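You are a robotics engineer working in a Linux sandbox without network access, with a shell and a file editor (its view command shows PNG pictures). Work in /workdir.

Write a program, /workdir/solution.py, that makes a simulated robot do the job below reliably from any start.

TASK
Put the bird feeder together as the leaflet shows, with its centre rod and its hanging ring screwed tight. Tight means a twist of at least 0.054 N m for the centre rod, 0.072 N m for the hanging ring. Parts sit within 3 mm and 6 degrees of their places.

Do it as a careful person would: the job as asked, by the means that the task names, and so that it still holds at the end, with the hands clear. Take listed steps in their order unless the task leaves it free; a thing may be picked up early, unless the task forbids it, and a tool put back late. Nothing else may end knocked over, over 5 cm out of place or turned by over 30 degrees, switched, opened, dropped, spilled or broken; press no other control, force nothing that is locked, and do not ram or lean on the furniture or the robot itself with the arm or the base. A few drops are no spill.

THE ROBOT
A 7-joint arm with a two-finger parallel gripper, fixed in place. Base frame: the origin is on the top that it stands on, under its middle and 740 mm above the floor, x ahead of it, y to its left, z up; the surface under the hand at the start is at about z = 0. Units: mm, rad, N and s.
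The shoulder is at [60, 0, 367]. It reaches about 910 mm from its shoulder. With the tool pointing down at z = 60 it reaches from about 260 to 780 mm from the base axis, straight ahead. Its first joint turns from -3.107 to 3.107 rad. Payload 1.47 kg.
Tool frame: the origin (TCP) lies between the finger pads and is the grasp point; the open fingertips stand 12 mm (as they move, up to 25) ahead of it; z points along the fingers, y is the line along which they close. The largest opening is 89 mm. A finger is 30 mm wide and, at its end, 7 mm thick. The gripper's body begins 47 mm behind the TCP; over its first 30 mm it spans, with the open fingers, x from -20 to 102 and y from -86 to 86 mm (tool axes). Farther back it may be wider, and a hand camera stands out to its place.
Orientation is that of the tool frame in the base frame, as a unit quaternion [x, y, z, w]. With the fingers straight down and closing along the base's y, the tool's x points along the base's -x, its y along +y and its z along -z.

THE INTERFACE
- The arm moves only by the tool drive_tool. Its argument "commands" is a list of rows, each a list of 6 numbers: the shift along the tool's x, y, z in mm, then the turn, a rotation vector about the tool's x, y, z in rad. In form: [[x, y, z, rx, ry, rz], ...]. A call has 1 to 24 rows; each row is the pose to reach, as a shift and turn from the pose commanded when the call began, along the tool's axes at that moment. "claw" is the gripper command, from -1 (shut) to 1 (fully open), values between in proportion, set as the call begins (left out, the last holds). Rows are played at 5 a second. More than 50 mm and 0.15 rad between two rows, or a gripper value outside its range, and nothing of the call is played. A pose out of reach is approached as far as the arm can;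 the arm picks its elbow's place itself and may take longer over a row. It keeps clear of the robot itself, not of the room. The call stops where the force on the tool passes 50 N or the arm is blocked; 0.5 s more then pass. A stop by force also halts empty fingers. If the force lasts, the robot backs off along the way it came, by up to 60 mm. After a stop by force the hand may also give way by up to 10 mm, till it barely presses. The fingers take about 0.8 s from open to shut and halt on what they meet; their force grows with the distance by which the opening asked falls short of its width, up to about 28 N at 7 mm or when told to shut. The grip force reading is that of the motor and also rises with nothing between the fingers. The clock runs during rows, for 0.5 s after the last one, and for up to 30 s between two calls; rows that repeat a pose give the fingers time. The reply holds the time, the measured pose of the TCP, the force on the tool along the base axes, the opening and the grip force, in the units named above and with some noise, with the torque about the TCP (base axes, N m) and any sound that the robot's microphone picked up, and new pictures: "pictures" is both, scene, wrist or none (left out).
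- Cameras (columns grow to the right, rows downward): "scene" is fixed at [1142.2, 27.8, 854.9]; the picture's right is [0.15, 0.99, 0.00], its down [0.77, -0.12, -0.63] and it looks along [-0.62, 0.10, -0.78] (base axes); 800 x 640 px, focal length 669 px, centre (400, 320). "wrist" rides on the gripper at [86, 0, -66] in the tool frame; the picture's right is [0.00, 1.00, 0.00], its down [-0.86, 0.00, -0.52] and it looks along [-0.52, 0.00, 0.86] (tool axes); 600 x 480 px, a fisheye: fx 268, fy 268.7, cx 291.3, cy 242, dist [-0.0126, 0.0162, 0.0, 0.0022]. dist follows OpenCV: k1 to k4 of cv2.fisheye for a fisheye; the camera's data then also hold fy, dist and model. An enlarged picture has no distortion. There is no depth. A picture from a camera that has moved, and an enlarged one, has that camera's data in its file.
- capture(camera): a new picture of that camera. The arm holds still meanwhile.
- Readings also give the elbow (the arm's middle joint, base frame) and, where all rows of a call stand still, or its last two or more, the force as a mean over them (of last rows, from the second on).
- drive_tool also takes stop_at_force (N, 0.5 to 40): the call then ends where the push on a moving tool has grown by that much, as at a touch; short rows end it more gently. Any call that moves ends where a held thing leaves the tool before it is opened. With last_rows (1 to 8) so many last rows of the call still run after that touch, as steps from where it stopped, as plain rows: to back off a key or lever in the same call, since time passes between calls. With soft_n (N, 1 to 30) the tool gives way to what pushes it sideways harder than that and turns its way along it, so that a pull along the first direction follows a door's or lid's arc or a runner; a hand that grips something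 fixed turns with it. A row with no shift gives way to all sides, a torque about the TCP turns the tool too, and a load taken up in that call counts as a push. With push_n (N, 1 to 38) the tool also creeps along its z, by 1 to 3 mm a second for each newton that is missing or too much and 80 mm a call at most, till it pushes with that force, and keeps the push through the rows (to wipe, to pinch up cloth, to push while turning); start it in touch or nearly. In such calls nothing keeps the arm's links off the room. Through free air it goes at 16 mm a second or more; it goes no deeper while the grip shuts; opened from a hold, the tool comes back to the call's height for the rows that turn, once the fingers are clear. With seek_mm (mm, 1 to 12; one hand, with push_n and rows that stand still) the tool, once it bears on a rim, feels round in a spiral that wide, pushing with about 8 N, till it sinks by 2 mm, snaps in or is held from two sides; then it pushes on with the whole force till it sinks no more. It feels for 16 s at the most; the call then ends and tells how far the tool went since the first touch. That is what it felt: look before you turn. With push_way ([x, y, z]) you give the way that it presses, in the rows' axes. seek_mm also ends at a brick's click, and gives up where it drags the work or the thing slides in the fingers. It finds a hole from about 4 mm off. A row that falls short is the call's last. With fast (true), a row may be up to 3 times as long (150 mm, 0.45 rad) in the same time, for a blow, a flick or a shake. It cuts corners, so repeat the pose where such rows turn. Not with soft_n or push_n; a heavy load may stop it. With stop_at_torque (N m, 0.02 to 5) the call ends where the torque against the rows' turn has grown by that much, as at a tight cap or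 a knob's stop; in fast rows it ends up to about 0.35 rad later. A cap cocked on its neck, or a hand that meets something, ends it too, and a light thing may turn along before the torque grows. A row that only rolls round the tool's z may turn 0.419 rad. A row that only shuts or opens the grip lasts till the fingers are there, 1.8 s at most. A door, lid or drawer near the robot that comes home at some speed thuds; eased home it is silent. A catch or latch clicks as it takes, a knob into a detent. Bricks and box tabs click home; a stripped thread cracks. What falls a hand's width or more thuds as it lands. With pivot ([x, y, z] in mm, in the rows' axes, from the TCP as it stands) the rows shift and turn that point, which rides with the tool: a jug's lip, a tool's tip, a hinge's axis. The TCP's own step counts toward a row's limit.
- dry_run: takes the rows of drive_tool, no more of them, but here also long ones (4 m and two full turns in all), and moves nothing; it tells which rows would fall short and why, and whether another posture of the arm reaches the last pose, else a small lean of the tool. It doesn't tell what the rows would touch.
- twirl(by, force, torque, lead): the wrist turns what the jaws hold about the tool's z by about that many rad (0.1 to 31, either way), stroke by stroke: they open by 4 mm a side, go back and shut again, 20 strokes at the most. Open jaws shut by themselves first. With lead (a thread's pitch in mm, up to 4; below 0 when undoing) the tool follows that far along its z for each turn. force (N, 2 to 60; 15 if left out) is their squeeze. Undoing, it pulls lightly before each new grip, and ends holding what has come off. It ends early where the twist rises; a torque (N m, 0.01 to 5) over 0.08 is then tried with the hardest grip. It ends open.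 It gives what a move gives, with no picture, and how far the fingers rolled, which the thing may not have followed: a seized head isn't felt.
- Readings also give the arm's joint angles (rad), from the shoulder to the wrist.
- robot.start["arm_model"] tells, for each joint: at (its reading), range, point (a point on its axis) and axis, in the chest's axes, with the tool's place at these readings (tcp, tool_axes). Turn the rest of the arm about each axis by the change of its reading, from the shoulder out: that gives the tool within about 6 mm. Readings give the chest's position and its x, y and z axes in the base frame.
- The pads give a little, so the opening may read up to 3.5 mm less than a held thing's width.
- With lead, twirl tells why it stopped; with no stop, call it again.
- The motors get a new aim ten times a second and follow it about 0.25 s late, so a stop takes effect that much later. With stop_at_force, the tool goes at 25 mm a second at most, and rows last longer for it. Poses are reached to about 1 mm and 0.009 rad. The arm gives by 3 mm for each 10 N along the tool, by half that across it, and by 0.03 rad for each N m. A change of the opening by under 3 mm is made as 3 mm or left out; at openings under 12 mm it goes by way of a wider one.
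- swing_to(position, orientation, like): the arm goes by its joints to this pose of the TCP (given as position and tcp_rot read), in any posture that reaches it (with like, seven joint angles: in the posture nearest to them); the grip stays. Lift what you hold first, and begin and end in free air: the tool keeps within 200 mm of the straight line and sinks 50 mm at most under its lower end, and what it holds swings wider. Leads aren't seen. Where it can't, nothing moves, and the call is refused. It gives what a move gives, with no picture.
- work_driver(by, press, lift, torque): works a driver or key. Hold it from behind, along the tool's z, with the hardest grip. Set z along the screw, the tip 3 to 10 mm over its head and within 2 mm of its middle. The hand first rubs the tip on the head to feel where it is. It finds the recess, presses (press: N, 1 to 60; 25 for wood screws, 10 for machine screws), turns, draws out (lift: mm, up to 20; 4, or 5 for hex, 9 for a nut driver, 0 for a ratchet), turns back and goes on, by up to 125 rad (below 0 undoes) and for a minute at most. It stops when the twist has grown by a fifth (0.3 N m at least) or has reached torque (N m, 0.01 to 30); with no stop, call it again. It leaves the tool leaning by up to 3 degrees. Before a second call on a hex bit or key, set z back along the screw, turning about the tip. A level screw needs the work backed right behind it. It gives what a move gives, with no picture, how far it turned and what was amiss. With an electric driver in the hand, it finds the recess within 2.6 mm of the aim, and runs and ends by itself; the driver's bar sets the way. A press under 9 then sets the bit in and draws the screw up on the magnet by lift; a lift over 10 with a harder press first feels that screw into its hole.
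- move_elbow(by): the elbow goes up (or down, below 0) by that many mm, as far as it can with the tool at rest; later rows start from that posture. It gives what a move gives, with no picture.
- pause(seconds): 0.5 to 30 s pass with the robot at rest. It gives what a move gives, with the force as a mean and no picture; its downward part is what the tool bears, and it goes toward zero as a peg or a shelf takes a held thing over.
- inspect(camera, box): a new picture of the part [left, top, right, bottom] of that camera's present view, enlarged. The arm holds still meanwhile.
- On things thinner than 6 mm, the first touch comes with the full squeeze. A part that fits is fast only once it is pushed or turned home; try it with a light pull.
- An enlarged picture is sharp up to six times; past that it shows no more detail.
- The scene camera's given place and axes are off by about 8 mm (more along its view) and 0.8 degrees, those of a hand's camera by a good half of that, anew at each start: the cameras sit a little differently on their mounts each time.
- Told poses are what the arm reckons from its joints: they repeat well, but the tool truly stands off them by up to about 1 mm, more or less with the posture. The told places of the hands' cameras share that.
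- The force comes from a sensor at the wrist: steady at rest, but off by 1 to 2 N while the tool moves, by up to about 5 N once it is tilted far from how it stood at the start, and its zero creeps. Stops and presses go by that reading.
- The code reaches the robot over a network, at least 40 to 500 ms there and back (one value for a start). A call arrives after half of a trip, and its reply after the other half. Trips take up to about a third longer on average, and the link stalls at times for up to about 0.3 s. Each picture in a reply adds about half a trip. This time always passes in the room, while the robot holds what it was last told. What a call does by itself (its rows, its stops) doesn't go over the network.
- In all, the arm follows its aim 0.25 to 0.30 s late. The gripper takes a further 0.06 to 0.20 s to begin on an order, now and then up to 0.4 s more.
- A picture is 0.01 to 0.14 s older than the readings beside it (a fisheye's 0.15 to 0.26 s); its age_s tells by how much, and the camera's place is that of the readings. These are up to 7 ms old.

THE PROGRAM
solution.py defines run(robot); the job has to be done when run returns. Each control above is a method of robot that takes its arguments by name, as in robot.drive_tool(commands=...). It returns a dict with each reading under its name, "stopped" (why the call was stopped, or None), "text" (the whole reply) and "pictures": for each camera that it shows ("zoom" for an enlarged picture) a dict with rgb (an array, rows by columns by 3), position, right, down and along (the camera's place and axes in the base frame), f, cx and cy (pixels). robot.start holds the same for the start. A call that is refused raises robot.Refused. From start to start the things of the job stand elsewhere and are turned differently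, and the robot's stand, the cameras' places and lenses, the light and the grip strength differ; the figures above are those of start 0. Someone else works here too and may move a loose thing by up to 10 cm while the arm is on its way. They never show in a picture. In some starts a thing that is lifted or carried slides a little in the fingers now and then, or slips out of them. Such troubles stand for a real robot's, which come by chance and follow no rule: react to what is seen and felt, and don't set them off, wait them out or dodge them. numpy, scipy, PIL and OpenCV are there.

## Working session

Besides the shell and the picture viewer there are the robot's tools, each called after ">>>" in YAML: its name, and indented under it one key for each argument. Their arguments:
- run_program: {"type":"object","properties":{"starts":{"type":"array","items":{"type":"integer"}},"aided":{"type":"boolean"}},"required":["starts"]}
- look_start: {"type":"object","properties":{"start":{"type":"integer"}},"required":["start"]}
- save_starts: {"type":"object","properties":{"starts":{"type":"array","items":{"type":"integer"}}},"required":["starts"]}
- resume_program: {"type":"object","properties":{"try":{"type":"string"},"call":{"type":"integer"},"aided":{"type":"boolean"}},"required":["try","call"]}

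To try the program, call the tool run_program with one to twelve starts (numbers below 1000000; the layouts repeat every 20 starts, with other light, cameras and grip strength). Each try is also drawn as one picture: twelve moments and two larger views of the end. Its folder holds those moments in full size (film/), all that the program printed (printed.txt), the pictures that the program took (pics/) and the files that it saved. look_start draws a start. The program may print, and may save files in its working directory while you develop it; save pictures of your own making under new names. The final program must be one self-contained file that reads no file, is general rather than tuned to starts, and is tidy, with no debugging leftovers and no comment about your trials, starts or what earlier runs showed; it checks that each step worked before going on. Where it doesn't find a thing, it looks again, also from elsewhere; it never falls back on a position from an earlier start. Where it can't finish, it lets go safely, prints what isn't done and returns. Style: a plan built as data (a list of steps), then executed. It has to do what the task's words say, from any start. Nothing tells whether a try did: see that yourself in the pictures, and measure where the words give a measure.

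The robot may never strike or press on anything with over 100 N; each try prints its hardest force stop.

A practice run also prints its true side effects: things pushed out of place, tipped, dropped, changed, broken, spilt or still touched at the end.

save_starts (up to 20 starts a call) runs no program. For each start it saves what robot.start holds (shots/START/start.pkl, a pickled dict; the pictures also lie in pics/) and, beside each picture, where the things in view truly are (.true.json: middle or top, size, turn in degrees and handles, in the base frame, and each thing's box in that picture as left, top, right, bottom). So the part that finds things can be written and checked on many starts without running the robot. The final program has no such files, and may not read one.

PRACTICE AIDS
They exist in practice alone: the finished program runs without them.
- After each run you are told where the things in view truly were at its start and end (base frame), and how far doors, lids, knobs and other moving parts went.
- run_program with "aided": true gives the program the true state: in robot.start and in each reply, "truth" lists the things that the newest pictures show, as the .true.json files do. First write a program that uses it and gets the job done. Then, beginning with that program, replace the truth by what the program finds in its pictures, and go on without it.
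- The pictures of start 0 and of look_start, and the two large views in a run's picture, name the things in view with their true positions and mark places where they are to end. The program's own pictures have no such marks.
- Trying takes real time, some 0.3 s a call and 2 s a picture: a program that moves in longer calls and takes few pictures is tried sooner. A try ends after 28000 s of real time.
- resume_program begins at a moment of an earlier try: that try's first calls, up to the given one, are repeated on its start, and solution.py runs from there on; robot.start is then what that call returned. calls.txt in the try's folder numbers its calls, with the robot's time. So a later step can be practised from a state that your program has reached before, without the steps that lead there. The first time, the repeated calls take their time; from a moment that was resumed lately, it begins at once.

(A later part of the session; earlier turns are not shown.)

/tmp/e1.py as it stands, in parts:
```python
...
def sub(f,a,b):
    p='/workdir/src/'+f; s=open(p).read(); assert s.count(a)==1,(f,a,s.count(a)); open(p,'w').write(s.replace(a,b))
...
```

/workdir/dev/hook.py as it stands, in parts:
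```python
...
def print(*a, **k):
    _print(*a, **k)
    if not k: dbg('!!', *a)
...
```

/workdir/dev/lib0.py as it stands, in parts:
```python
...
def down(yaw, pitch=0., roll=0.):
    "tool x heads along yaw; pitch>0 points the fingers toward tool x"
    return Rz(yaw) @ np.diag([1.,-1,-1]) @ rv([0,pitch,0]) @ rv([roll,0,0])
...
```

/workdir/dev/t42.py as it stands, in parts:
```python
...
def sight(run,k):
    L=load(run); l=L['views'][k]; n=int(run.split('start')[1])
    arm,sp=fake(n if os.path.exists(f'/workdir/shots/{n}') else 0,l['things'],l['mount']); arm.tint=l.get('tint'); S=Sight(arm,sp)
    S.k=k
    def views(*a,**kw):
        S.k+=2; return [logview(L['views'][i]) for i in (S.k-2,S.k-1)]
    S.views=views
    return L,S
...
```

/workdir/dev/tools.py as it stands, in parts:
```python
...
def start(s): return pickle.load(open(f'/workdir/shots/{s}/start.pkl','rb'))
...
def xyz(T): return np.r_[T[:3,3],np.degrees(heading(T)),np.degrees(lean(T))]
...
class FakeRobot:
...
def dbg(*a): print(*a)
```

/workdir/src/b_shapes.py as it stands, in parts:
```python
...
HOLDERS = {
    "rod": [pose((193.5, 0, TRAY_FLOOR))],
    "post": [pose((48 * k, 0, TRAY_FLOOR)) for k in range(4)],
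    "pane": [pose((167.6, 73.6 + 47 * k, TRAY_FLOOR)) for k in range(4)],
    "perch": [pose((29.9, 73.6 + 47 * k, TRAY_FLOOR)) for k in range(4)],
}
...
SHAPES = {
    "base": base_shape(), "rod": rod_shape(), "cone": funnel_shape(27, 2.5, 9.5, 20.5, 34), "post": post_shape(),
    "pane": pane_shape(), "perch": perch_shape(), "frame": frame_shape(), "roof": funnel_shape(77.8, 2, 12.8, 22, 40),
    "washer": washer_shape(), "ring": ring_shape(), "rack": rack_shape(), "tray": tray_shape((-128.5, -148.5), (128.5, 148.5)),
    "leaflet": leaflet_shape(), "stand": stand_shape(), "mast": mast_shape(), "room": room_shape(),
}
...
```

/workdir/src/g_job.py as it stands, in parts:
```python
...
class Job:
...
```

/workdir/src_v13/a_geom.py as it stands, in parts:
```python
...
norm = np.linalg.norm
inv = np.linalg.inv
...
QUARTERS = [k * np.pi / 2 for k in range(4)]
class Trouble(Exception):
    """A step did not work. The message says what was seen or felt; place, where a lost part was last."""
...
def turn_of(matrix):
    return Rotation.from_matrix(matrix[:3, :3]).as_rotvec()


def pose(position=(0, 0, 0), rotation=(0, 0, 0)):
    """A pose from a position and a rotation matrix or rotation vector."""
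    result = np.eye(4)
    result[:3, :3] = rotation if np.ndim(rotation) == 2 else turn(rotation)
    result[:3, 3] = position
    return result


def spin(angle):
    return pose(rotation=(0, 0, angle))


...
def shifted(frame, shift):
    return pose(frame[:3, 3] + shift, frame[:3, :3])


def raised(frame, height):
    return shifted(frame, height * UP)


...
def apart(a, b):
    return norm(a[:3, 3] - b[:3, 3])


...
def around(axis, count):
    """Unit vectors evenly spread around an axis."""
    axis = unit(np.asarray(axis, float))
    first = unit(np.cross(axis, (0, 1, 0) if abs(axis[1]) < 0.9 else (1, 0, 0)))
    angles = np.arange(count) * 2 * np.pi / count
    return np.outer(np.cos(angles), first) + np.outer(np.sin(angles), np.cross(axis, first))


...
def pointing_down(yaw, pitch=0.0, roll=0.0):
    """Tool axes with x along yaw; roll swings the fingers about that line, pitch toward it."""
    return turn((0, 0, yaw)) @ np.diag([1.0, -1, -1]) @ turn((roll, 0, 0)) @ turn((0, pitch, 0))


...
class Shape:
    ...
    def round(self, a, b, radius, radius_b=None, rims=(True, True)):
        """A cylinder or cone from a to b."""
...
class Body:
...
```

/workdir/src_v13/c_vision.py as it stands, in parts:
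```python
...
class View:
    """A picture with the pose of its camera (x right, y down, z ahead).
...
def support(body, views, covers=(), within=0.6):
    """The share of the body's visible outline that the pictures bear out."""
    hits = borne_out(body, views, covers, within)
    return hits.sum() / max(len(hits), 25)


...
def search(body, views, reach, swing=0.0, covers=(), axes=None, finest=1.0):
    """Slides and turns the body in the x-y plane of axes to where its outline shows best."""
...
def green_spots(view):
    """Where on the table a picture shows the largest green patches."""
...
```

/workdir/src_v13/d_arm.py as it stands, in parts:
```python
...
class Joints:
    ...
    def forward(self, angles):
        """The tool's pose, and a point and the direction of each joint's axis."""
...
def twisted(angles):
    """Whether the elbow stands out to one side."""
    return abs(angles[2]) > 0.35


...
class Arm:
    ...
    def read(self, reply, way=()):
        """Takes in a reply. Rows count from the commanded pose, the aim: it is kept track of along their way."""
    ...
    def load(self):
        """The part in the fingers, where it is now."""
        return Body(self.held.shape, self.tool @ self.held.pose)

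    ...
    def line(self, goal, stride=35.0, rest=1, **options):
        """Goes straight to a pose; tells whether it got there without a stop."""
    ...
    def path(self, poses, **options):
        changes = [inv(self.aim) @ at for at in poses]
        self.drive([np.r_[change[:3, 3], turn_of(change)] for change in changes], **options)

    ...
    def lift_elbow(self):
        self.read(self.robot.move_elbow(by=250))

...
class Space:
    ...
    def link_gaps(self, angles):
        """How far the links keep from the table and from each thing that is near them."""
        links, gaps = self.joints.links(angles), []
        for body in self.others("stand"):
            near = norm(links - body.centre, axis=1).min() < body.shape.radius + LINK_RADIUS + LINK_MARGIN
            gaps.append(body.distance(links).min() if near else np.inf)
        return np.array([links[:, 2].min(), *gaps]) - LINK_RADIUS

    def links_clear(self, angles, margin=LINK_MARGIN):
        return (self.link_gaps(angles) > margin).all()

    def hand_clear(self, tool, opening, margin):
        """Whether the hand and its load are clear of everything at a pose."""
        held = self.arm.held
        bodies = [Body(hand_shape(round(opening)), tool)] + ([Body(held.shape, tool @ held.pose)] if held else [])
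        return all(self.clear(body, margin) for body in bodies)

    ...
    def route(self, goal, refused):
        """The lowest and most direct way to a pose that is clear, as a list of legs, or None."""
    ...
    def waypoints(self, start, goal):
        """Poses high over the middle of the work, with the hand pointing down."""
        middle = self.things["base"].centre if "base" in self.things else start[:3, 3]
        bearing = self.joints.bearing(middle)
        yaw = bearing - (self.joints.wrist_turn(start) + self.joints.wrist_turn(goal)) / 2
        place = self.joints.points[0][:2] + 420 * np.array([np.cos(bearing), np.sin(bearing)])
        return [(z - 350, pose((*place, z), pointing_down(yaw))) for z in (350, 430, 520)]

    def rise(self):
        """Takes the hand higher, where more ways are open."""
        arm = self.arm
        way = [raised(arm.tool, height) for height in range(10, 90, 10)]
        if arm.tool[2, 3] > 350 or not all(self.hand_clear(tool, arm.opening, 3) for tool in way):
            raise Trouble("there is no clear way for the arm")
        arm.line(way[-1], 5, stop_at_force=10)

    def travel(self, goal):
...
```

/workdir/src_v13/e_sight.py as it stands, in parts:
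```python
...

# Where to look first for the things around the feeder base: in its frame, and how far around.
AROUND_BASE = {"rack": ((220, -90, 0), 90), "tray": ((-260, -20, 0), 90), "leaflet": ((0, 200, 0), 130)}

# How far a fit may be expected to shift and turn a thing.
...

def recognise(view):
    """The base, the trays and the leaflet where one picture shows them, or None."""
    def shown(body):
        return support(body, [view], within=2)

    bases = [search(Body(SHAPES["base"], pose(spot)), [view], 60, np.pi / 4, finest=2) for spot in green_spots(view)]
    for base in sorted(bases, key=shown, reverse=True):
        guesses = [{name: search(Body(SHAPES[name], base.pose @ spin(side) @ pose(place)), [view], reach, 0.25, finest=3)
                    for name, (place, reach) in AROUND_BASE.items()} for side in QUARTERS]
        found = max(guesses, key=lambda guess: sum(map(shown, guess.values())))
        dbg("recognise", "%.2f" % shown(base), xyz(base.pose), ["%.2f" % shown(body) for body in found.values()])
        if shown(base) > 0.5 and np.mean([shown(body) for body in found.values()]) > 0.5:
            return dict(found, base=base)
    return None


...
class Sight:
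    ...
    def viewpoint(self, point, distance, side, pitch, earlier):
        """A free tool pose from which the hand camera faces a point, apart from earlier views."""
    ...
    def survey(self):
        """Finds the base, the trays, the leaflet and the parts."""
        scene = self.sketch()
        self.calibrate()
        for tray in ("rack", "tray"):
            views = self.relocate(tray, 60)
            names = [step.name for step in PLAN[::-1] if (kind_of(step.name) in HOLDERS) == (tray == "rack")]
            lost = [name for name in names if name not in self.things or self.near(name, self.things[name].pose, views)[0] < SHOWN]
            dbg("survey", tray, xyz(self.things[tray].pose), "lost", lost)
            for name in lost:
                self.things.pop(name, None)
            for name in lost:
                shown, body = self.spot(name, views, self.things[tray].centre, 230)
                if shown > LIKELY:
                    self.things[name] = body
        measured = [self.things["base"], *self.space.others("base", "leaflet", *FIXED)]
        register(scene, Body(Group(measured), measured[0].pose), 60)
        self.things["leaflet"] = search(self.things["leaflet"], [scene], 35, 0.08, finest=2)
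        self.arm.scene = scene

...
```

View /workdir/pics/m.png

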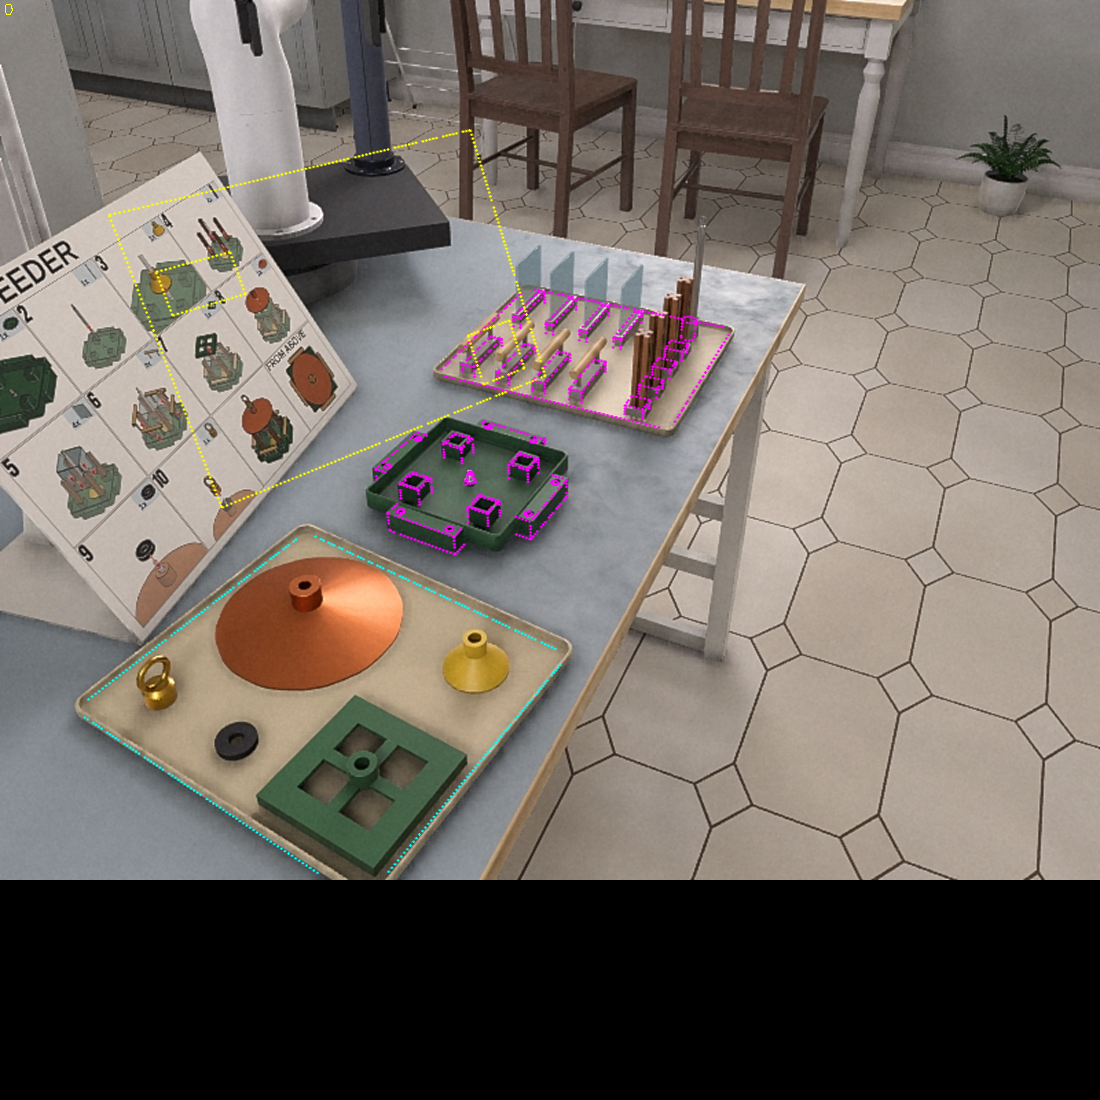

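```bash
cd /workdir/dev; cat > t115.py <<'E'
# collect scene pictures of all runs/shots, and the sketch of each
from t100 import *
import os,sys
from multiprocessing import Pool
def load_pic(f):
    j=json.load(open(f)); j['rgb']=np.array(Image.open(f[:-4]+'png').convert('RGB')); return j
def files():
    F={}
    for f in sorted(glob.glob('/workdir/shots/*/pics/000_scene.json')): F[int(f.split('/')[3])]=f
    for d in sorted(glob.glob('/workdir/runs/*_start*')):
        s=int(d.split('start')[1].split('_')[0])
        for n in ('000','002'):
            if os.path.exists(f'{d}/pics/{n}_scene.json') and os.path.exists(f'{d}/pics/{n}_scene.png'): F[s]=f'{d}/pics/{n}_scene.json'
    return F
def one(a):
    s,f=a; v=View(load_pic(f)); found=recognise(v)
    if not found: return s,None
    return s,{k:(b.pose,support(b,[v],within=2)) for k,b in found.items()}
if __name__=='__main__':
    F=files(); print(len(F),flush=True)
    R={}
    with Pool(2) as p:
        for s,r in p.imap(one,sorted(F.items(),key=lambda a:(a[0]%20,a[0]))):
            R[s]=r
            if r is None: print(s,None); continue
            rk=inv(r['rack'][0])
            print(s%20,s,*['%s %.2f'%(k[:2],r[k][1]) for k in r],'leaf',xyz(rk@r['leaflet'][0])[[0,1,3]].round(),'base',xyz(rk@r['base'][0])[[0,1]].round(),'tray',xyz(rk@r['tray'][0])[[0,1,3]].round(),flush=True)
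    pickle.dump((F,R),open('/tmp/sketches.pkl','wb'))
E
export OMP_NUM_THREADS=1 OPENBLAS_NUM_THREADS=1; time timeout 560 python3 t115.py
```

```text
151
0 0 ra 0.78 tr 0.86 le 0.70 ba 0.80 leaf [-266.  309.    7.] base [-200.  105.] tray [-474.   89.   -2.]
0 20 ra 0.79 tr 0.84 le 0.58 ba 0.82 leaf [-277.  309.    7.] base [-206.  101.] tray [-483.   83.   -2.]
0 60 ra 0.67 tr 0.72 le 0.67 ba 0.84 leaf [-248.  325.    9.] base [-192.  105.] tray [-473.   78.   -1.]
0 80 ra 0.84 tr 0.93 le 0.61 ba 0.89 leaf [-263.  317.    6.] base [-200.  100.] tray [-475.   84.   -3.]
0 100 ra 0.76 tr 0.84 le 0.68 ba 0.88 leaf [-267.  306.    8.] base [-203.   96.] tray [-484.   74.   -2.]
0 120 ra 0.54 tr 0.97 le 0.67 ba 0.81 leaf [-255.  370.    7.] base [-198.  172.] tray [-473.  161.   -5.]
0 140 ra 0.71 tr 0.93 le 0.66 ba 0.85 leaf [-267.  308.    9.] base [-205.   96.] tray [-486.   72.   -1.]
0 180 ra 0.52 tr 0.84 le 0.59 ba 0.86 leaf [-249.  314.    9.] base [-179.  107.] tray [-458.   79.   -1.]
0 220 ra 0.51 tr 0.95 le 0.64 ba 0.70 leaf [-254.  351.   10.] base [-191.  148.] tray [-460.  129.   -2.]
0 240 ra 0.72 tr 0.80 le 0.63 ba 0.71 leaf [-259.  295.   10.] base [-193.  101.] tray [-467.   79.   -2.]
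0 1000 ra 0.67 tr 0.71 le 0.63 ba 0.74 leaf [-265.  303.    8.] base [-196.  103.] tray [-470.   85.   -2.]
0 1020 ra 0.81 tr 0.96 le 0.62 ba 0.90 leaf [-266.  309.    8.] base [-202.   98.] tray [-481.   77.   -2.]
1 1 ra 0.58 tr 0.87 le 0.58 ba 0.73 leaf [-252.  273.   -9.] base [-194.   98.] tray [-459.   95.   -0.]
1 21 ra 0.77 tr 0.87 le 0.74 ba 0.89 leaf [-256.  298.   -5.] base [-207.   98.] tray [-486.  100.    0.]
1 41 ra 0.89 tr 0.80 le 0.68 ba 0.82 leaf [-273.  302.   -5.] base [-205.   98.] tray [-480.  103.   -1.]
1 61 ra 0.66 tr 0.87 le 0.57 ba 0.77 leaf [-282.  306.   -2.] base [-215.   97.] tray [-504.   98.   -0.]
1 101 ra 0.88 tr 0.90 le 0.70 ba 0.87 leaf [-265.  292.   -5.] base [-204.   96.] tray [-476.   98.   -0.]
1 121 ra 0.86 tr 0.93 le 0.73 ba 0.85 leaf [-261.  289.   -5.] base [-201.   96.] tray [-471.   96.    1.]
1 141 ra 0.68 tr 0.97 le 0.80 ba 0.83 leaf [-255.  308.   -6.] base [-205.  100.] tray [-484.  102.   -1.]
1 161 ra 0.62 tr 0.85 le 0.61 ba 0.72 leaf [-263.  285.   -4.] base [-197.   95.] tray [-470.   96.    1.]
1 181 ra 0.76 tr 0.87 le 0.70 ba 0.86 leaf [-273.  304.   -4.] base [-203.   99.] tray [-476.   99.    1.]
1 221 ra 0.46 tr 0.76 le 0.62 ba 0.71 leaf [-263.  320.   -2.] base [-195.  141.] tray [-467.  136.    0.]
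1 1001 ra 0.73 tr 0.66 le 0.62 ba 0.77 leaf [-264.  290.   -5.] base [-198.   99.] tray [-476.   99.   -0.]
1 1021 ra 0.85 tr 1.00 le 0.72 ba 0.88 leaf [-266.  293.   -6.] base [-204.   97.] tray [-480.  101.   -0.]
2 2 ra 0.84 tr 0.81 le 0.71 ba 0.78 leaf [-153.  265.   -2.] base [-225.   47.] tray [-473.   65.   -2.]
2 22 ra 0.88 tr 0.91 le 0.77 ba 0.92 leaf [-166.  281.   -2.] base [-228.   46.] tray [-480.   67.   -2.]
2 62 ra 0.80 tr 0.64 le 0.62 ba 0.83 leaf [-168.  279.   -2.] base [-238.   49.] tray [-498.   47.    2.]
2 162 ra 0.81 tr 0.99 le 0.59 ba 0.85 leaf [-167.  278.   -2.] base [-226.   44.] tray [-477.   62.   -2.]
3 3 ra 0.68 tr 0.91 le 0.70 ba 0.80 leaf [-299.  291.    8.] base [-207.  105.] tray [-484.   83.   -7.]
3 23 ra 0.74 tr 0.95 le 0.53 ba 0.88 leaf [-307.  291.    9.] base [-207.  106.] tray [-473.   83.   -6.]
3 63 ra 0.77 tr 0.98 le 0.73 ba 0.77 leaf [-286.  280.    7.] base [-192.  105.] tray [-448.   88.   -7.]
3 83 ra 0.60 tr 0.62 le 0.57 ba 0.68 leaf [-282.  267.   13.] base [-190.  107.] tray [-451.   84.   -7.]
3 103 ra 0.78 tr 1.00 le 0.70 ba 0.79 leaf [-293.  283.    8.] base [-199.  103.] tray [-461.   81.   -7.]
3 143 ra 0.79 tr 0.74 le 0.54 ba 0.81 leaf [-302.  279.   10.] base [-204.  100.] tray [-473.   75.   -7.]
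3 183 ra 0.68 tr 0.81 le 0.52 ba 0.85 leaf [-300.  286.    8.] base [-208.  105.] tray [-481.   86.   -7.]
3 223 ra 0.84 tr 0.97 le 0.64 ba 0.87 leaf [-292.  293.    8.] base [-201.  110.] tray [-468.   92.   -7.]
3 243 ra 0.80 tr 0.90 le 0.70 ba 0.77 leaf [-294.  283.    8.] base [-201.  105.] tray [-468.   86.   -7.]
3 1003 ra 0.62 tr 0.93 le 0.69 ba 0.81 leaf [-298.  286.   10.] base [-207.  100.] tray [-478.   79.   -7.]
3 1023 ra 0.63 tr 0.90 le 0.34 ba 0.79 leaf [-149.  228.  -28.] base [-207.  107.] tray [-490.   87.   -8.]
4 4 ra 0.84 tr 0.80 le 0.68 ba 0.85 leaf [-262.  287.    7.] base [-234.   70.] tray [-473.   92.    1.]
4 24 ra 0.79 tr 0.95 le 0.67 ba 0.87 leaf [-267.  297.    5.] base [-243.   76.] tray [-486.  105.   -1.]
4 44 ra 0.83 tr 0.73 le 0.68 ba 0.84 leaf [-266.  308.    5.] base [-246.   76.] tray [-486.  104.   -1.]
4 104 ra 0.66 tr 0.99 le 0.56 ba 0.83 leaf [-253.  304.    6.] base [-234.   79.] tray [-480.  104.   -0.]
4 124 ra 0.75 tr 0.79 le 0.68 ba 0.80 leaf [-282.  298.    5.] base [-250.   69.] tray [-497.   91.    2.]
4 164 ra 0.77 tr 0.87 le 0.58 ba 0.87 leaf [-259.  297.    6.] base [-241.   73.] tray [-483.  100.   -0.]
4 184 ra 0.77 tr 0.93 le 0.64 ba 0.86 leaf [-256.  291.    8.] base [-237.   74.] tray [-479.  100.    1.]
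4 224 ra 0.68 tr 0.93 le 0.81 ba 0.83 leaf [-249.  300.    4.] base [-227.   79.] tray [-468.  110.   -2.]
4 1004 ra 0.60 tr 0.85 le 0.72 ba 0.80 leaf [-263.  299.    5.] base [-238.   82.] tray [-479.  111.    1.]
4 1024 ra 0.76 tr 0.79 le 0.77 ba 0.87 leaf [-260.  301.    6.] base [-244.   71.] tray [-489.   93.    1.]
5 5 ra 0.85 tr 0.86 le 0.70 ba 0.84 leaf [-152.  281.    0.] base [-230.  125.] tray [-488.   86.    2.]
5 25 ra 0.81 tr 0.88 le 0.74 ba 0.86 leaf [-151.  288.   -1.] base [-230.  130.] tray [-490.   92.    2.]
5 45 ra 0.82 tr 0.77 le 0.72 ba 0.79 leaf [-144.  274.    0.] base [-228.  124.] tray [-478.   86.    2.]
5 125 ra 0.86 tr 0.96 le 0.66 ba 0.84 leaf [-156.  292.   -0.] base [-238.  132.] tray [-500.   92.    0.]
5 145 ra 0.68 tr 0.76 le 0.75 ba 0.86 leaf [-139.  288.   -2.] base [-230.  130.] tray [-495.   91.    2.]
5 165 ra 0.86 tr 0.74 le 0.69 ba 0.81 leaf [-142.  277.   -0.] base [-225.  131.] tray [-480.   95.    2.]
5 185 ra 0.74 tr 0.85 le 0.60 ba 0.82 leaf [-153.  315.   -1.] base [-241.  146.] tray [-500.  106.   -0.]
5 225 ra 0.58 tr 0.89 le 0.57 ba 0.74 leaf [-151.  298.    2.] base [-237.  133.] tray [-505.   95.    0.]
5 245 ra 0.82 tr 0.72 le 0.77 ba 0.86 leaf [-146.  286.    0.] base [-229.  130.] tray [-481.   92.    2.]
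5 1005 ra 0.54 tr 0.83 le 0.65 ba 0.79 leaf [-140.  321.    0.] base [-223.  181.] tray [-475.  145.    2.]
5 1025 ra 0.85 tr 0.91 le 0.70 ba 0.86 leaf [-151.  283.   -1.] base [-231.  132.] tray [-490.   95.    1.]
6 6 ra 0.70 tr 0.99 le 0.55 ba 0.88 leaf [-224.  255.    6.] base [-224.   49.] tray [-490.   35.    6.]
6 26 ra 0.81 tr 0.84 le 0.55 ba 0.88 leaf [-217.  262.    6.] base [-224.   51.] tray [-489.   39.    4.]
6 46 ra 0.72 tr 0.93 le 0.82 ba 0.90 leaf [-215.  274.    5.] base [-229.   56.] tray [-494.   47.    3.]
6 106 ra 0.84 tr 0.85 le 0.69 ba 0.85 leaf [-225.  261.    5.] base [-226.   53.] tray [-488.   40.    5.]
6 146 ra 0.67 tr 0.85 le 0.66 ba 0.76 leaf [-218.  242.    3.] base [-218.   52.] tray [-467.   34.    6.]
6 186 ra 0.72 tr 0.89 le 0.66 ba 0.87 leaf [-224.  257.    5.] base [-223.   52.] tray [-484.   37.    6.]
6 226 ra 0.73 tr 0.81 le 0.56 ba 0.71 leaf [-221.  238.    1.] base [-220.   54.] tray [-465.   35.    4.]
6 1006 ra 0.79 tr 0.86 le 0.69 ba 0.87 leaf [-225.  260.    5.] base [-227.   50.] tray [-494.   34.    6.]
8 8 ra 0.80 tr 0.86 le 0.72 ba 0.85 leaf [-277.  297.   -6.] base [-207.  136.] tray [-479.   87.    1.]
8 28 ra 0.72 tr 0.87 le 0.67 ba 0.83 leaf [-273.  300.   -6.] base [-208.  133.] tray [-478.   78.    2.]
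8 48 ra 0.66 tr 0.81 le 0.67 ba 0.82 leaf [-270.  299.   -7.] base [-203.  137.] tray [-472.   90.    2.]
8 68 ra 0.70 tr 0.77 le 0.64 ba 0.63 leaf [-265.  287.   -8.] base [-199.  137.] tray [-456.   82.    2.]
8 108 ra 0.68 tr 0.82 le 0.70 ba 0.78 leaf [-258.  309.   -5.] base [-198.  139.] tray [-468.   91.    4.]
8 128 ra 0.71 tr 0.81 le 0.56 ba 0.81 leaf [-300.  312.   -4.] base [-222.  133.] tray [-498.   78.    4.]
8 148 ra 0.75 tr 0.93 le 0.73 ba 0.90 leaf [-265.  309.   -6.] base [-208.  139.] tray [-480.   95.    2.]
8 168 ra 0.74 tr 0.93 le 0.71 ba 0.91 leaf [-266.  304.   -5.] base [-207.  138.] tray [-475.   92.    2.]
8 188 ra 0.70 tr 0.84 le 0.83 ba 0.87 leaf [-270.  307.   -5.] base [-211.  136.] tray [-485.   89.    2.]
8 228 ra 0.73 tr 0.91 le 0.60 ba 0.81 leaf [-278.  293.   -5.] base [-206.  132.] tray [-475.   83.    4.]
8 248 ra 0.54 tr 0.91 le 0.72 ba 0.83 leaf [-282.  304.   -6.] base [-217.  136.] tray [-499.   85.    2.]
8 1008 ra 0.87 tr 0.85 le 0.50 ba 0.86 leaf [-280.  312.   -9.] base [-214.  134.] tray [-475.   86.    2.]
9 9 ra 0.71 tr 0.77 le 0.65 ba 0.79 leaf [-162.  301.    5.] base [-230.  138.] tray [-484.   99.   -0.]
9 29 ra 0.69 tr 0.80 le 0.58 ba 0.82 leaf [-161.  295.    7.] base [-229.  129.] tray [-480.   88.    0.]
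9 49 ra 0.76 tr 0.88 le 0.65 ba 0.77 leaf [-156.  300.    5.] base [-229.  136.] tray [-474.   98.   -0.]
9 69 ra 0.77 tr 0.98 le 0.63 ba 0.75 leaf [-159.  292.    4.] base [-223.  131.] tray [-464.   83.    2.]
9 109 ra 0.76 tr 0.86 le 0.57 ba 0.78 leaf [-167.  295.    6.] base [-231.  131.] tray [-484.   87.    3.]
9 149 ra 0.46 tr 0.92 le 0.66 ba 0.79 leaf [-138.  371.    5.] base [-212.  202.] tray [-467.  169.    0.]
9 189 ra 0.76 tr 0.98 le 0.56 ba 0.89 leaf [-165.  300.    6.] base [-234.  131.] tray [-490.   89.    2.]
9 229 ra 0.78 tr 0.89 le 0.50 ba 0.87 leaf [-171.  305.    7.] base [-236.  133.] tray [-490.   89.    2.]
9 1009 ra 0.79 tr 0.82 le 0.65 ba 0.74 leaf [-156.  289.    5.] base [-227.  131.] tray [-477.   88.    1.]
9 1029 ra 0.75 tr 0.96 le 0.75 ba 0.80 leaf [-158.  299.    6.] base [-228.  130.] tray [-484.   86.    1.]
10 10 ra 0.80 tr 0.95 le 0.78 ba 0.87 leaf [-278.  293.   -6.] base [-213.  127.] tray [-489.   76.   -0.]
10 70 ra 0.74 tr 0.87 le 0.79 ba 0.89 leaf [-275.  294.   -6.] base [-213.  127.] tray [-488.   75.    0.]
10 90 ra 0.85 tr 0.81 le 0.75 ba 0.83 leaf [-298.  295.   -5.] base [-214.  126.] tray [-487.   73.    1.]
10 110 ra 0.85 tr 0.85 le 0.73 ba 0.82 leaf [-279.  283.   -6.] base [-208.  127.] tray [-484.   78.   -0.]
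10 130 ra 0.61 tr 0.85 le 0.57 ba 0.63 leaf [-268.  284.   -4.] base [-200.  127.] tray [-467.   75.   -1.]
10 150 ra 0.69 tr 0.85 le 0.67 ba 0.79 leaf [-281.  283.   -6.] base [-205.  127.] tray [-476.   84.   -0.]
10 230 ra 0.76 tr 0.94 le 0.68 ba 0.69 leaf [-280.  273.   -6.] base [-205.  122.] tray [-471.   65.   -0.]
10 1010 ra 0.75 tr 0.98 le 0.76 ba 0.88 leaf [-278.  285.   -5.] base [-209.  123.] tray [-481.   70.   -0.]
11 11 ra 0.70 tr 0.73 le 0.64 ba 0.79 leaf [-231.  321.    2.] base [-235.   53.] tray [-487.  101.    0.]
11 31 ra 0.79 tr 0.83 le 0.63 ba 0.81 leaf [-222.  295.    2.] base [-232.   46.] tray [-484.   94.    0.]
11 51 ra 0.77 tr 0.86 le 0.49 ba 0.82 leaf [-222.  302.    4.] base [-231.   46.] tray [-485.   91.    0.]
11 71 ra 0.63 tr 0.92 le 0.66 ba 0.82 leaf [-213.  310.    1.] base [-234.   47.] tray [-496.   94.   -1.]
11 111 ra 0.76 tr 0.79 le 0.63 ba 0.82 leaf [-212.  302.    1.] base [-224.   55.] tray [-474.  106.   -0.]
11 131 ra 0.66 tr 0.88 le 0.70 ba 0.90 leaf [-202.  316.    2.] base [-218.   53.] tray [-471.  102.   -0.]
11 151 ra 0.76 tr 0.94 le 0.60 ba 0.84 leaf [-218.  302.    2.] base [-229.   50.] tray [-482.  100.    1.]
11 171 ra 0.77 tr 0.91 le 0.74 ba 0.86 leaf [-208.  309.    2.] base [-233.   45.] tray [-488.   94.    1.]
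11 1011 ra 0.68 tr 0.95 le 0.58 ba 0.92 leaf [-199.  319.    1.] base [-222.   56.] tray [-483.  104.   -0.]
11 1031 ra 0.66 tr 0.87 le 0.59 ba 0.81 leaf [-200.  316.    1.] base [-222.   58.] tray [-482.  108.   -0.]
12 12 ra 0.74 tr 0.86 le 0.57 ba 0.86 leaf [-187.  306.    1.] base [-219.   95.] tray [-478.  107.   -6.]
12 32 ra 0.61 tr 0.80 le 0.54 ba 0.74 leaf [-207.  329.    2.] base [-224.  108.] tray [-481.  120.   -6.]
12 52 ra 0.58 tr 0.83 le 0.60 ba 0.87 leaf [-167.  320.    2.] base [-199.  107.] tray [-458.  118.   -6.]
12 112 ra 0.79 tr 0.91 le 0.61 ba 0.89 leaf [-187.  300.    2.] base [-215.   93.] tray [-473.  102.   -6.]
12 152 ra 0.74 tr 0.90 le 0.56 ba 0.85 leaf [-192.  302.    1.] base [-214.   95.] tray [-473.  107.   -6.]
12 1012 ra 0.63 tr 0.89 le 0.62 ba 0.81 leaf [-171.  312.    2.] base [-197.  103.] tray [-450.  111.   -7.]
13 13 ra 0.76 tr 0.85 le 0.75 ba 0.88 leaf [-189.  317.   -2.] base [-232.  157.] tray [-490.  111.    2.]
13 73 ra 0.72 tr 0.80 le 0.54 ba 0.72 leaf [-184.  332.    1.] base [-236.  163.] tray [-496.  123.   -2.]
13 93 ra 0.81 tr 0.75 le 0.70 ba 0.86 leaf [-188.  315.   -1.] base [-234.  157.] tray [-488.  116.   -0.]
13 113 ra 0.74 tr 0.92 le 0.65 ba 0.87 leaf [-178.  304.   -2.] base [-227.  154.] tray [-477.  105.    1.]
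13 153 ra 0.75 tr 0.97 le 0.62 ba 0.88 leaf [-177.  311.   -2.] base [-226.  159.] tray [-482.  116.   -0.]
13 193 ra 0.63 tr 0.88 le 0.58 ba 0.76 leaf [-190.  338.   -1.] base [-241.  168.] tray [-499.  129.   -1.]
13 1013 ra 0.87 tr 0.87 le 0.57 ba 0.82 leaf [-180.  313.   -1.] base [-228.  162.] tray [-477.  119.   -0.]
14 14 ra 0.69 tr 0.99 le 0.63 ba 0.88 leaf [-234.  309.   -1.] base [-175.  137.] tray [-456.   95.   -8.]
14 34 ra 0.70 tr 0.84 le 0.73 ba 0.80 leaf [-246.  304.   -2.] base [-185.  133.] tray [-457.   92.   -8.]
14 114 ra 0.83 tr 0.89 le 0.54 ba 0.81 leaf [-257.  297.    0.] base [-191.  127.] tray [-459.   77.   -7.]
14 134 ra 0.77 tr 0.95 le 0.67 ba 0.87 leaf [-252.  304.   -2.] base [-188.  134.] tray [-464.   93.   -9.]
14 154 ra 0.76 tr 0.93 le 0.75 ba 0.79 leaf [-252.  297.    0.] base [-186.  128.] tray [-459.   82.   -6.]
14 1014 ra 0.73 tr 0.90 le 0.65 ba 0.87 leaf [-252.  309.   -3.] base [-190.  131.] tray [-469.   92.   -9.]
16 16 ra 0.77 tr 0.67 le 0.58 ba 0.66 leaf [-216.  290.    2.] base [-210.  121.] tray [-453.   83.   -1.]
16 76 ra 0.80 tr 0.73 le 0.67 ba 0.85 leaf [-220.  292.    7.] base [-221.  118.] tray [-481.   81.    0.]
16 96 ra 0.74 tr 0.91 le 0.68 ba 0.88 leaf [-234.  291.    5.] base [-219.  111.] tray [-478.   68.    1.]
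16 116 ra 0.81 tr 0.99 le 0.68 ba 0.85 leaf [-228.  293.    5.] base [-215.  113.] tray [-479.   70.    1.]
16 136 ra 0.80 tr 0.80 le 0.57 ba 0.83 leaf [-230.  288.    5.] base [-224.  113.] tray [-487.   69.    2.]
16 156 ra 0.61 tr 0.87 le 0.45 ba 0.84 leaf [-233.  288.    7.] base [-224.  109.] tray [-491.   61.    3.]
16 1016 ra 0.61 tr 0.94 le 0.49 ba 0.84 leaf [-215.  308.    4.] base [-215.  129.] tray [-482.   91.    0.]
17 17 ra 0.63 tr 0.85 le 0.53 ba 0.77 leaf [-272.  307.   -9.] base [-222.  111.] tray [-471.   99.    1.]
17 77 ra 0.65 tr 0.98 le 0.79 ba 0.80 leaf [-269.  310.  -10.] base [-222.  112.] tray [-471.  100.    0.]
17 117 ra 0.76 tr 1.00 le 0.65 ba 0.82 leaf [-275.  313.  -11.] base [-225.  116.] tray [-478.  107.   -1.]
17 137 ra 0.81 tr 0.86 le 0.78 ba 0.85 leaf [-273.  312.  -10.] base [-226.  117.] tray [-477.  110.    1.]
17 157 ra 0.68 tr 0.97 le 0.68 ba 0.86 leaf [-267.  312.  -10.] base [-221.  112.] tray [-475.  102.   -1.]
17 1017 ra 0.69 tr 0.75 le 0.61 ba 0.80 leaf [-256.  315.   -9.] base [-213.  120.] tray [-460.  112.   -1.]
18 18 ra 0.71 tr 1.00 le 0.78 ba 0.84 leaf [-269.  289.   -4.] base [-210.  107.] tray [-473.   99.    1.]
18 58 ra 0.62 tr 0.72 le 0.68 ba 0.73 leaf [-268.  288.   -6.] base [-209.  109.] tray [-469.  103.   -0.]
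18 118 ra 0.79 tr 0.85 le 0.71 ba 0.80 leaf [-275.  276.   -3.] base [-214.  103.] tray [-479.   93.    1.]
18 158 ra 0.60 tr 0.81 le 0.68 ba 0.78 leaf [-263.  278.   -2.] base [-204.  103.] tray [-465.   95.    1.]
18 1018 ra 0.61 tr 0.85 le 0.59 ba 0.71 leaf [-264.  284.   -4.] base [-208.  108.] tray [-466.   98.   -0.]
19 19 ra 0.84 tr 0.83 le 0.71 ba 0.83 leaf [-206.  274.   -1.] base [-227.  112.] tray [-471.   94.    1.]
19 79 ra 0.80 tr 0.99 le 0.67 ba 0.84 leaf [-220.  276.   -1.] base [-235.  114.] tray [-483.   94.    1.]
19 119 ra 0.68 tr 0.90 le 0.82 ba 0.79 leaf [-199.  279.   -1.] base [-222.  118.] tray [-469.  103.   -1.]
19 139 ra 0.80 tr 0.83 le 0.68 ba 0.76 leaf [-208.  275.   -2.] base [-226.  121.] tray [-474.   96.   -1.]
19 159 ra 0.65 tr 0.87 le 0.57 ba 0.85 leaf [-205.  275.   -1.] base [-233.  114.] tray [-487.   93.    1.]
19 1019 ra 0.81 tr 0.85 le 0.79 ba 0.77 leaf [-208.  272.   -1.] base [-226.  113.] tray [-466.   91.    0.]
real	4m53.243s
user	9m34.270s
sys	0m2.007s
```

```bash
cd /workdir
cat > /tmp/e50.py <<'E'
exec(open('/tmp/e1.py').read().split("sub('d_arm.py'")[0])
sub('e_sight.py','''# Where to look first for the things around the feeder base: in its frame, and how far around.
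AROUND_BASE = {"rack": ((220, -90, 0), 90), "tray": ((-260, -20, 0), 90), "leaflet": ((0, 200, 0), 130)}
''','''# Around where to look for the trays and the leaflet, as seen from the feeder base.
BESIDE_BASE = {"rack": (220, -90, 0), "tray": (-260, -20, 0)}
BEHIND_BASE = list(itertools.product((-70, 0, 70), (165, 235), [0]))
''')
sub('e_sight.py','''def recognise(view):
    """The base, the trays and the leaflet where one picture shows them, or None."""
    def shown(body):
        return support(body, [view], within=2)

    bases = [search(Body(SHAPES["base"], pose(spot)), [view], 60, np.pi / 4, finest=2) for spot in green_spots(view)]
    for base in sorted(bases, key=shown, reverse=True):
        guesses = [{name: search(Body(SHAPES[name], base.pose @ spin(side) @ pose(place)), [view], reach, 0.25, finest=3)
                    for name, (place, reach) in AROUND_BASE.items()} for side in QUARTERS]
        found = max(guesses, key=lambda guess: sum(map(shown, guess.values())))
        dbg("recognise", "%.2f" % shown(base), xyz(base.pose), ["%.2f" % shown(body) for body in found.values()])
        if shown(base) > 0.5 and np.mean([shown(body) for body in found.values()]) > 0.5:
            return dict(found, base=base)
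    return None
''','''def leaflet_in(view, base, rack):
    """The leaflet, which faces about the same way as the rack. Much of it may lie outside the picture."""
    frame = pose(base.pose[:3, 3], rack.pose[:3, :3])
    fits = [search(Body(SHAPES["leaflet"], frame @ pose(place)), [view], 45, 0.2, finest=2) for place in BEHIND_BASE]
    return max(fits, key=lambda fit: support(fit, [view], within=2))


def recognise(view):
    """The base, the trays and the leaflet where one picture shows them, or None."""
    def shown(body):
        return support(body, [view], within=2)

    bases = [search(Body(SHAPES["base"], pose(spot)), [view], 60, np.pi / 4, finest=2) for spot in green_spots(view)]
    for base in sorted(bases, key=shown, reverse=True):
        guesses = [{name: search(Body(SHAPES[name], base.pose @ spin(side) @ pose(place)), [view], 90, 0.25, finest=3)
                    for name, place in BESIDE_BASE.items()} for side in QUARTERS]
        found = max(guesses, key=lambda guess: sum(map(shown, guess.values())))
        found["leaflet"] = leaflet_in(view, base, found["rack"])
        shares = [shown(body) for body in found.values()]
        dbg("recognise", "%.2f" % shown(base), xyz(base.pose), np.array(shares))
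        if shown(base) > 0.5 and np.mean(shares) > 0.5 and min(shares) > 0.35:
            return dict(found, base=base)
    return None
''')
sub('e_sight.py','''        self.things["leaflet"] = search(self.things["leaflet"], [scene], 35, 0.08, finest=2)
''','''        self.things["leaflet"] = leaflet_in(scene, self.things["base"], self.things["rack"])
''')
sub('d_arm.py','''        """Poses high over the middle of the work, with the hand pointing down."""''','''        """Poses high over the middle of the work, with the hand pointing down; the outer ones draw the elbow forward."""''')
sub('d_arm.py','''        place = self.joints.points[0][:2] + 420 * np.array([np.cos(bearing), np.sin(bearing)])
        return [(z - 350, pose((*place, z), pointing_down(yaw))) for z in (350, 430, 520)]''','''        outward = np.array([np.cos(bearing), np.sin(bearing)])
        return [(z - 350 + 2 * (reach - 420), pose((*self.joints.points[0][:2] + reach * outward, z), pointing_down(yaw)))
                for reach in (420, 560) for z in (350, 430, 520)]''')
E
python3 /tmp/e50.py; cd dev; cat > t116.py <<'E'
# first route from many start postures in every layout
from t100 import *
import os,sys
from multiprocessing import Pool
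F,R=pickle.load(open('/tmp/sketches.pkl','rb'))
S=sorted(int(d) for d in os.listdir('/workdir/shots') if d.isdigit() and os.path.exists(f'/workdir/shots/{d}/start.pkl'))
S=[s for s in S if twisted(np.array(start(s)['joint angles']))]
def follow(J,angles,tool,null=0):
    for k in range(80):
        now,points,axes=J.forward(angles)
        miss=np.r_[(tool-now)[:3,3]/300,cv2.Rodrigues(tool[:3,:3]@now[:3,:3].T)[0][:,0]]
        A=np.r_[np.cross(axes,now[:3,3]-points).T/300,axes.T]
        st=np.linalg.pinv(A)@miss; angles=angles+st*min(1,.05/max(norm(st),1e-9))
        if k<20:
            n=np.linalg.svd(A)[2][-1]; angles=angles+n*np.sign(n[6])*null/20
    return angles
def one(k):
    rng=np.random.default_rng(k); s=S[k%len(S)]; l=rng.choice([x for x in R if x!=1023])
    job=Job(FakeRobot(s)); arm=job.arm; sp=job.space; J=arm.joints
    found={n:Body(SHAPES[n],p[0].copy()) for n,p in R[l].items()}
    job.things.update(found, room=Body(SHAPES["room"], found["rack"].pose))
    for kind, holders in HOLDERS.items():
        for number, holder in enumerate(holders, 1): job.things[f"{kind} {number}"] = Body(SHAPES[kind], found["rack"].pose @ holder)
    tool=shifted(raised(arm.tool,420-arm.tool[2,3]),np.r_[rng.uniform(-35,35,2),0]); a=follow(J,arm.angles,tool,rng.uniform(-.35,.35))
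    arm.tool=arm.aim=tool; arm.angles=a
    pts=job.things['base'].vertices; goal=job.sight.viewpoint((pts.min(0)+pts.max(0))/2,230,(-1 if a[6]>0 else 1)*1.9,0,[])
    r=sp.route(goal,[])
    names=['table']+[n for n in job.things if n!='stand']
    return s,l,a,r and len(r),sp.links_clear(a),{n:round(g) for n,g in zip(names,sp.link_gaps(a)) if g<100},tool[:3,3]
if __name__=='__main__':
    with Pool(2) as p: out=p.map(one,range(int(sys.argv[1])))
    bad=[o for o in out if not o[3]]
    for o in bad: print(*o)
    print(len(bad),'of',len(out),collections.Counter(o[3] for o in out),'start not clear',sum(not o[4] for o in out))
E
export OMP_NUM_THREADS=1 OPENBLAS_NUM_THREADS=1; time python3 t111.py | head -5; time timeout 500 python3 t116.py 500
```

```text
{'mast': 92, 'room': 132} [126.36 213.77 563.29]
[-1.66 -0.83  1.04  1.99  0.69  1.64  2.4 ] {'mast': 92, 'room': 143} [122.71 193.49 584.4 ]
goal [ 399.58   35.52  143.85 -103.8   180.  ] [ 0.1  -0.03 -0.    2.71 -0.    0.46  1.92]
[('swing', array([ 610.1 ,  104.81,  350.  , -130.47,  180.  ]), array([0.19, 0.29, 0.  , 1.61, 0.  , 1.25, 2.47])), ('swing', array([ 399.58,   35.52,  143.85, -103.8 ,  180.  ]), array([ 0.1 , -0.03, -0.  ,  2.71, -0.  ,  0.46,  1.92]))]
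goal [ 399.58   35.52  143.85 -103.8   180.  ] [ 0.1  -0.03 -0.    2.71 -0.    0.46  1.92] False
45 103 [ 1.54 -0.85 -1.02  2.   -0.7   1.65 -2.49] None False {'room': -66} [457.63   4.71 420.  ]
119 130 [-1.53  0.68  1.95  1.88 -0.62  1.56 -2.62] None False {'room': -31} [500.86   4.01 420.  ]
2 of 500 Counter({1: 469, 2: 29, None: 2}) start not clear 99
real	0m0.981s
user	0m0.878s
sys	0m0.070s

real	0m17.269s
user	0m30.847s
sys	0m2.503s
```

```bash
cd /workdir; cat > /tmp/e51.py <<'E'
exec(open('/tmp/e1.py').read().split("sub('d_arm.py'")[0])
sub('d_arm.py','''        """Takes the hand higher, where more ways are open."""
        arm = self.arm
        way = [raised(arm.tool, height) for height in range(10, 90, 10)]
        if arm.tool[2, 3] > 350 or not all(self.hand_clear(tool, arm.opening, 3) for tool in way):
            raise Trouble("there is no clear way for the arm")
        arm.line(way[-1], 5, stop_at_force=10)
''','''        """Takes the hand or else the elbow higher, where more ways are open."""
        arm = self.arm
        way = [raised(arm.tool, height) for height in range(10, 90, 10)]
        if arm.tool[2, 3] < 350 and all(self.hand_clear(tool, arm.opening, 3) for tool in way):
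            arm.line(way[-1], 5, stop_at_force=10)
        elif twisted(arm.angles):
            arm.lift_elbow()
        else:
            raise Trouble("there is no clear way for the arm")
''')
E
python3 /tmp/e51.py; cd dev; cp /tmp/sketches.pkl /tmp/sketches_old.pkl; export OMP_NUM_THREADS=1 OPENBLAS_NUM_THREADS=1; time timeout 570 python3 t115.py > /tmp/t115.out; python3 - <<'E'
from tools import *
F,A=pickle.load(open('/tmp/sketches_old.pkl','rb')); F,B=pickle.load(open('/tmp/sketches.pkl','rb'))
print(len(B),[s for s in B if B[s] is None])
for s in B:
    if B[s] is None: continue
    d={k:(round(apart(A[s][k][0],B[s][k][0])),round(np.degrees(norm(turn_of(inv(A[s][k][0])@B[s][k][0]))))) for k in B[s]}
    if max(v[0] for v in d.values())>12 or max(v[1] for v in d.values())>3: print(s,d,'%.2f -> %.2f'%(A[s]['leaflet'][1],B[s]['leaflet'][1]),xyz(inv(B[s]['rack'][0])@B[s]['leaflet'][0]).round())
print(np.sort([B[s]['leaflet'][1] for s in B if B[s]])[:10])
E
```

```text
151 []
62 {'rack': (0, 0), 'tray': (0, 0), 'leaflet': (13, 0), 'base': (0, 0)} 0.62 -> 0.65 [-174.  290.    0.   -2.    0.]
83 {'rack': (0, 0), 'tray': (0, 0), 'leaflet': (12, 4), 'base': (0, 0)} 0.57 -> 0.67 [-293.  270.    0.    9.    0.]
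223 {'rack': (0, 0), 'tray': (0, 0), 'leaflet': (13, 2), 'base': (0, 0)} 0.64 -> 0.68 [-281.  299.    0.   10.    0.]
1023 {'rack': (0, 0), 'tray': (0, 0), 'leaflet': (161, 34), 'base': (0, 0)} 0.34 -> 0.62 [-292.  302.    0.    7.    0.]
104 {'rack': (0, 0), 'tray': (0, 0), 'leaflet': (19, 0), 'base': (0, 0)} 0.56 -> 0.58 [-264.  288.    0.    6.    0.]
145 {'rack': (0, 0), 'tray': (0, 0), 'leaflet': (12, 4), 'base': (0, 0)} 0.75 -> 0.63 [-150.  292.    0.    2.    0.]
1008 {'rack': (0, 0), 'tray': (0, 0), 'leaflet': (12, 4), 'base': (0, 0)} 0.50 -> 0.60 [-287.  303.    0.   -5.    0.]
11 {'rack': (0, 0), 'tray': (0, 0), 'leaflet': (17, 1), 'base': (0, 0)} 0.64 -> 0.57 [-218.  310.    0.    0.    0.]
51 {'rack': (0, 0), 'tray': (0, 0), 'leaflet': (115, 3), 'base': (0, 0)} 0.49 -> 0.59 [-336.  310.    0.    1.    0.]
171 {'rack': (0, 0), 'tray': (0, 0), 'leaflet': (15, 5), 'base': (0, 0)} 0.74 -> 0.57 [-194.  304.    0.    7.    0.]
32 {'rack': (0, 0), 'tray': (0, 0), 'leaflet': (15, 1), 'base': (0, 0)} 0.54 -> 0.58 [-209.  344.    0.    3.    0.]
152 {'rack': (0, 0), 'tray': (0, 0), 'leaflet': (15, 1), 'base': (0, 0)} 0.56 -> 0.77 [-180.  311.    0.    1.    0.]
16 {'rack': (0, 0), 'tray': (0, 0), 'leaflet': (25, 4), 'base': (0, 0)} 0.58 -> 0.58 [-191.  286.    0.    5.    0.]
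1016 {'rack': (0, 0), 'tray': (0, 0), 'leaflet': (16, 5), 'base': (0, 0)} 0.49 -> 0.62 [-231.  308.    0.    9.    0.]
[0.54 0.56 0.56 0.57 0.57 0.58 0.58 0.58 0.58 0.58]
real	5m6.856s
user	10m2.907s
sys	0m1.623s
```

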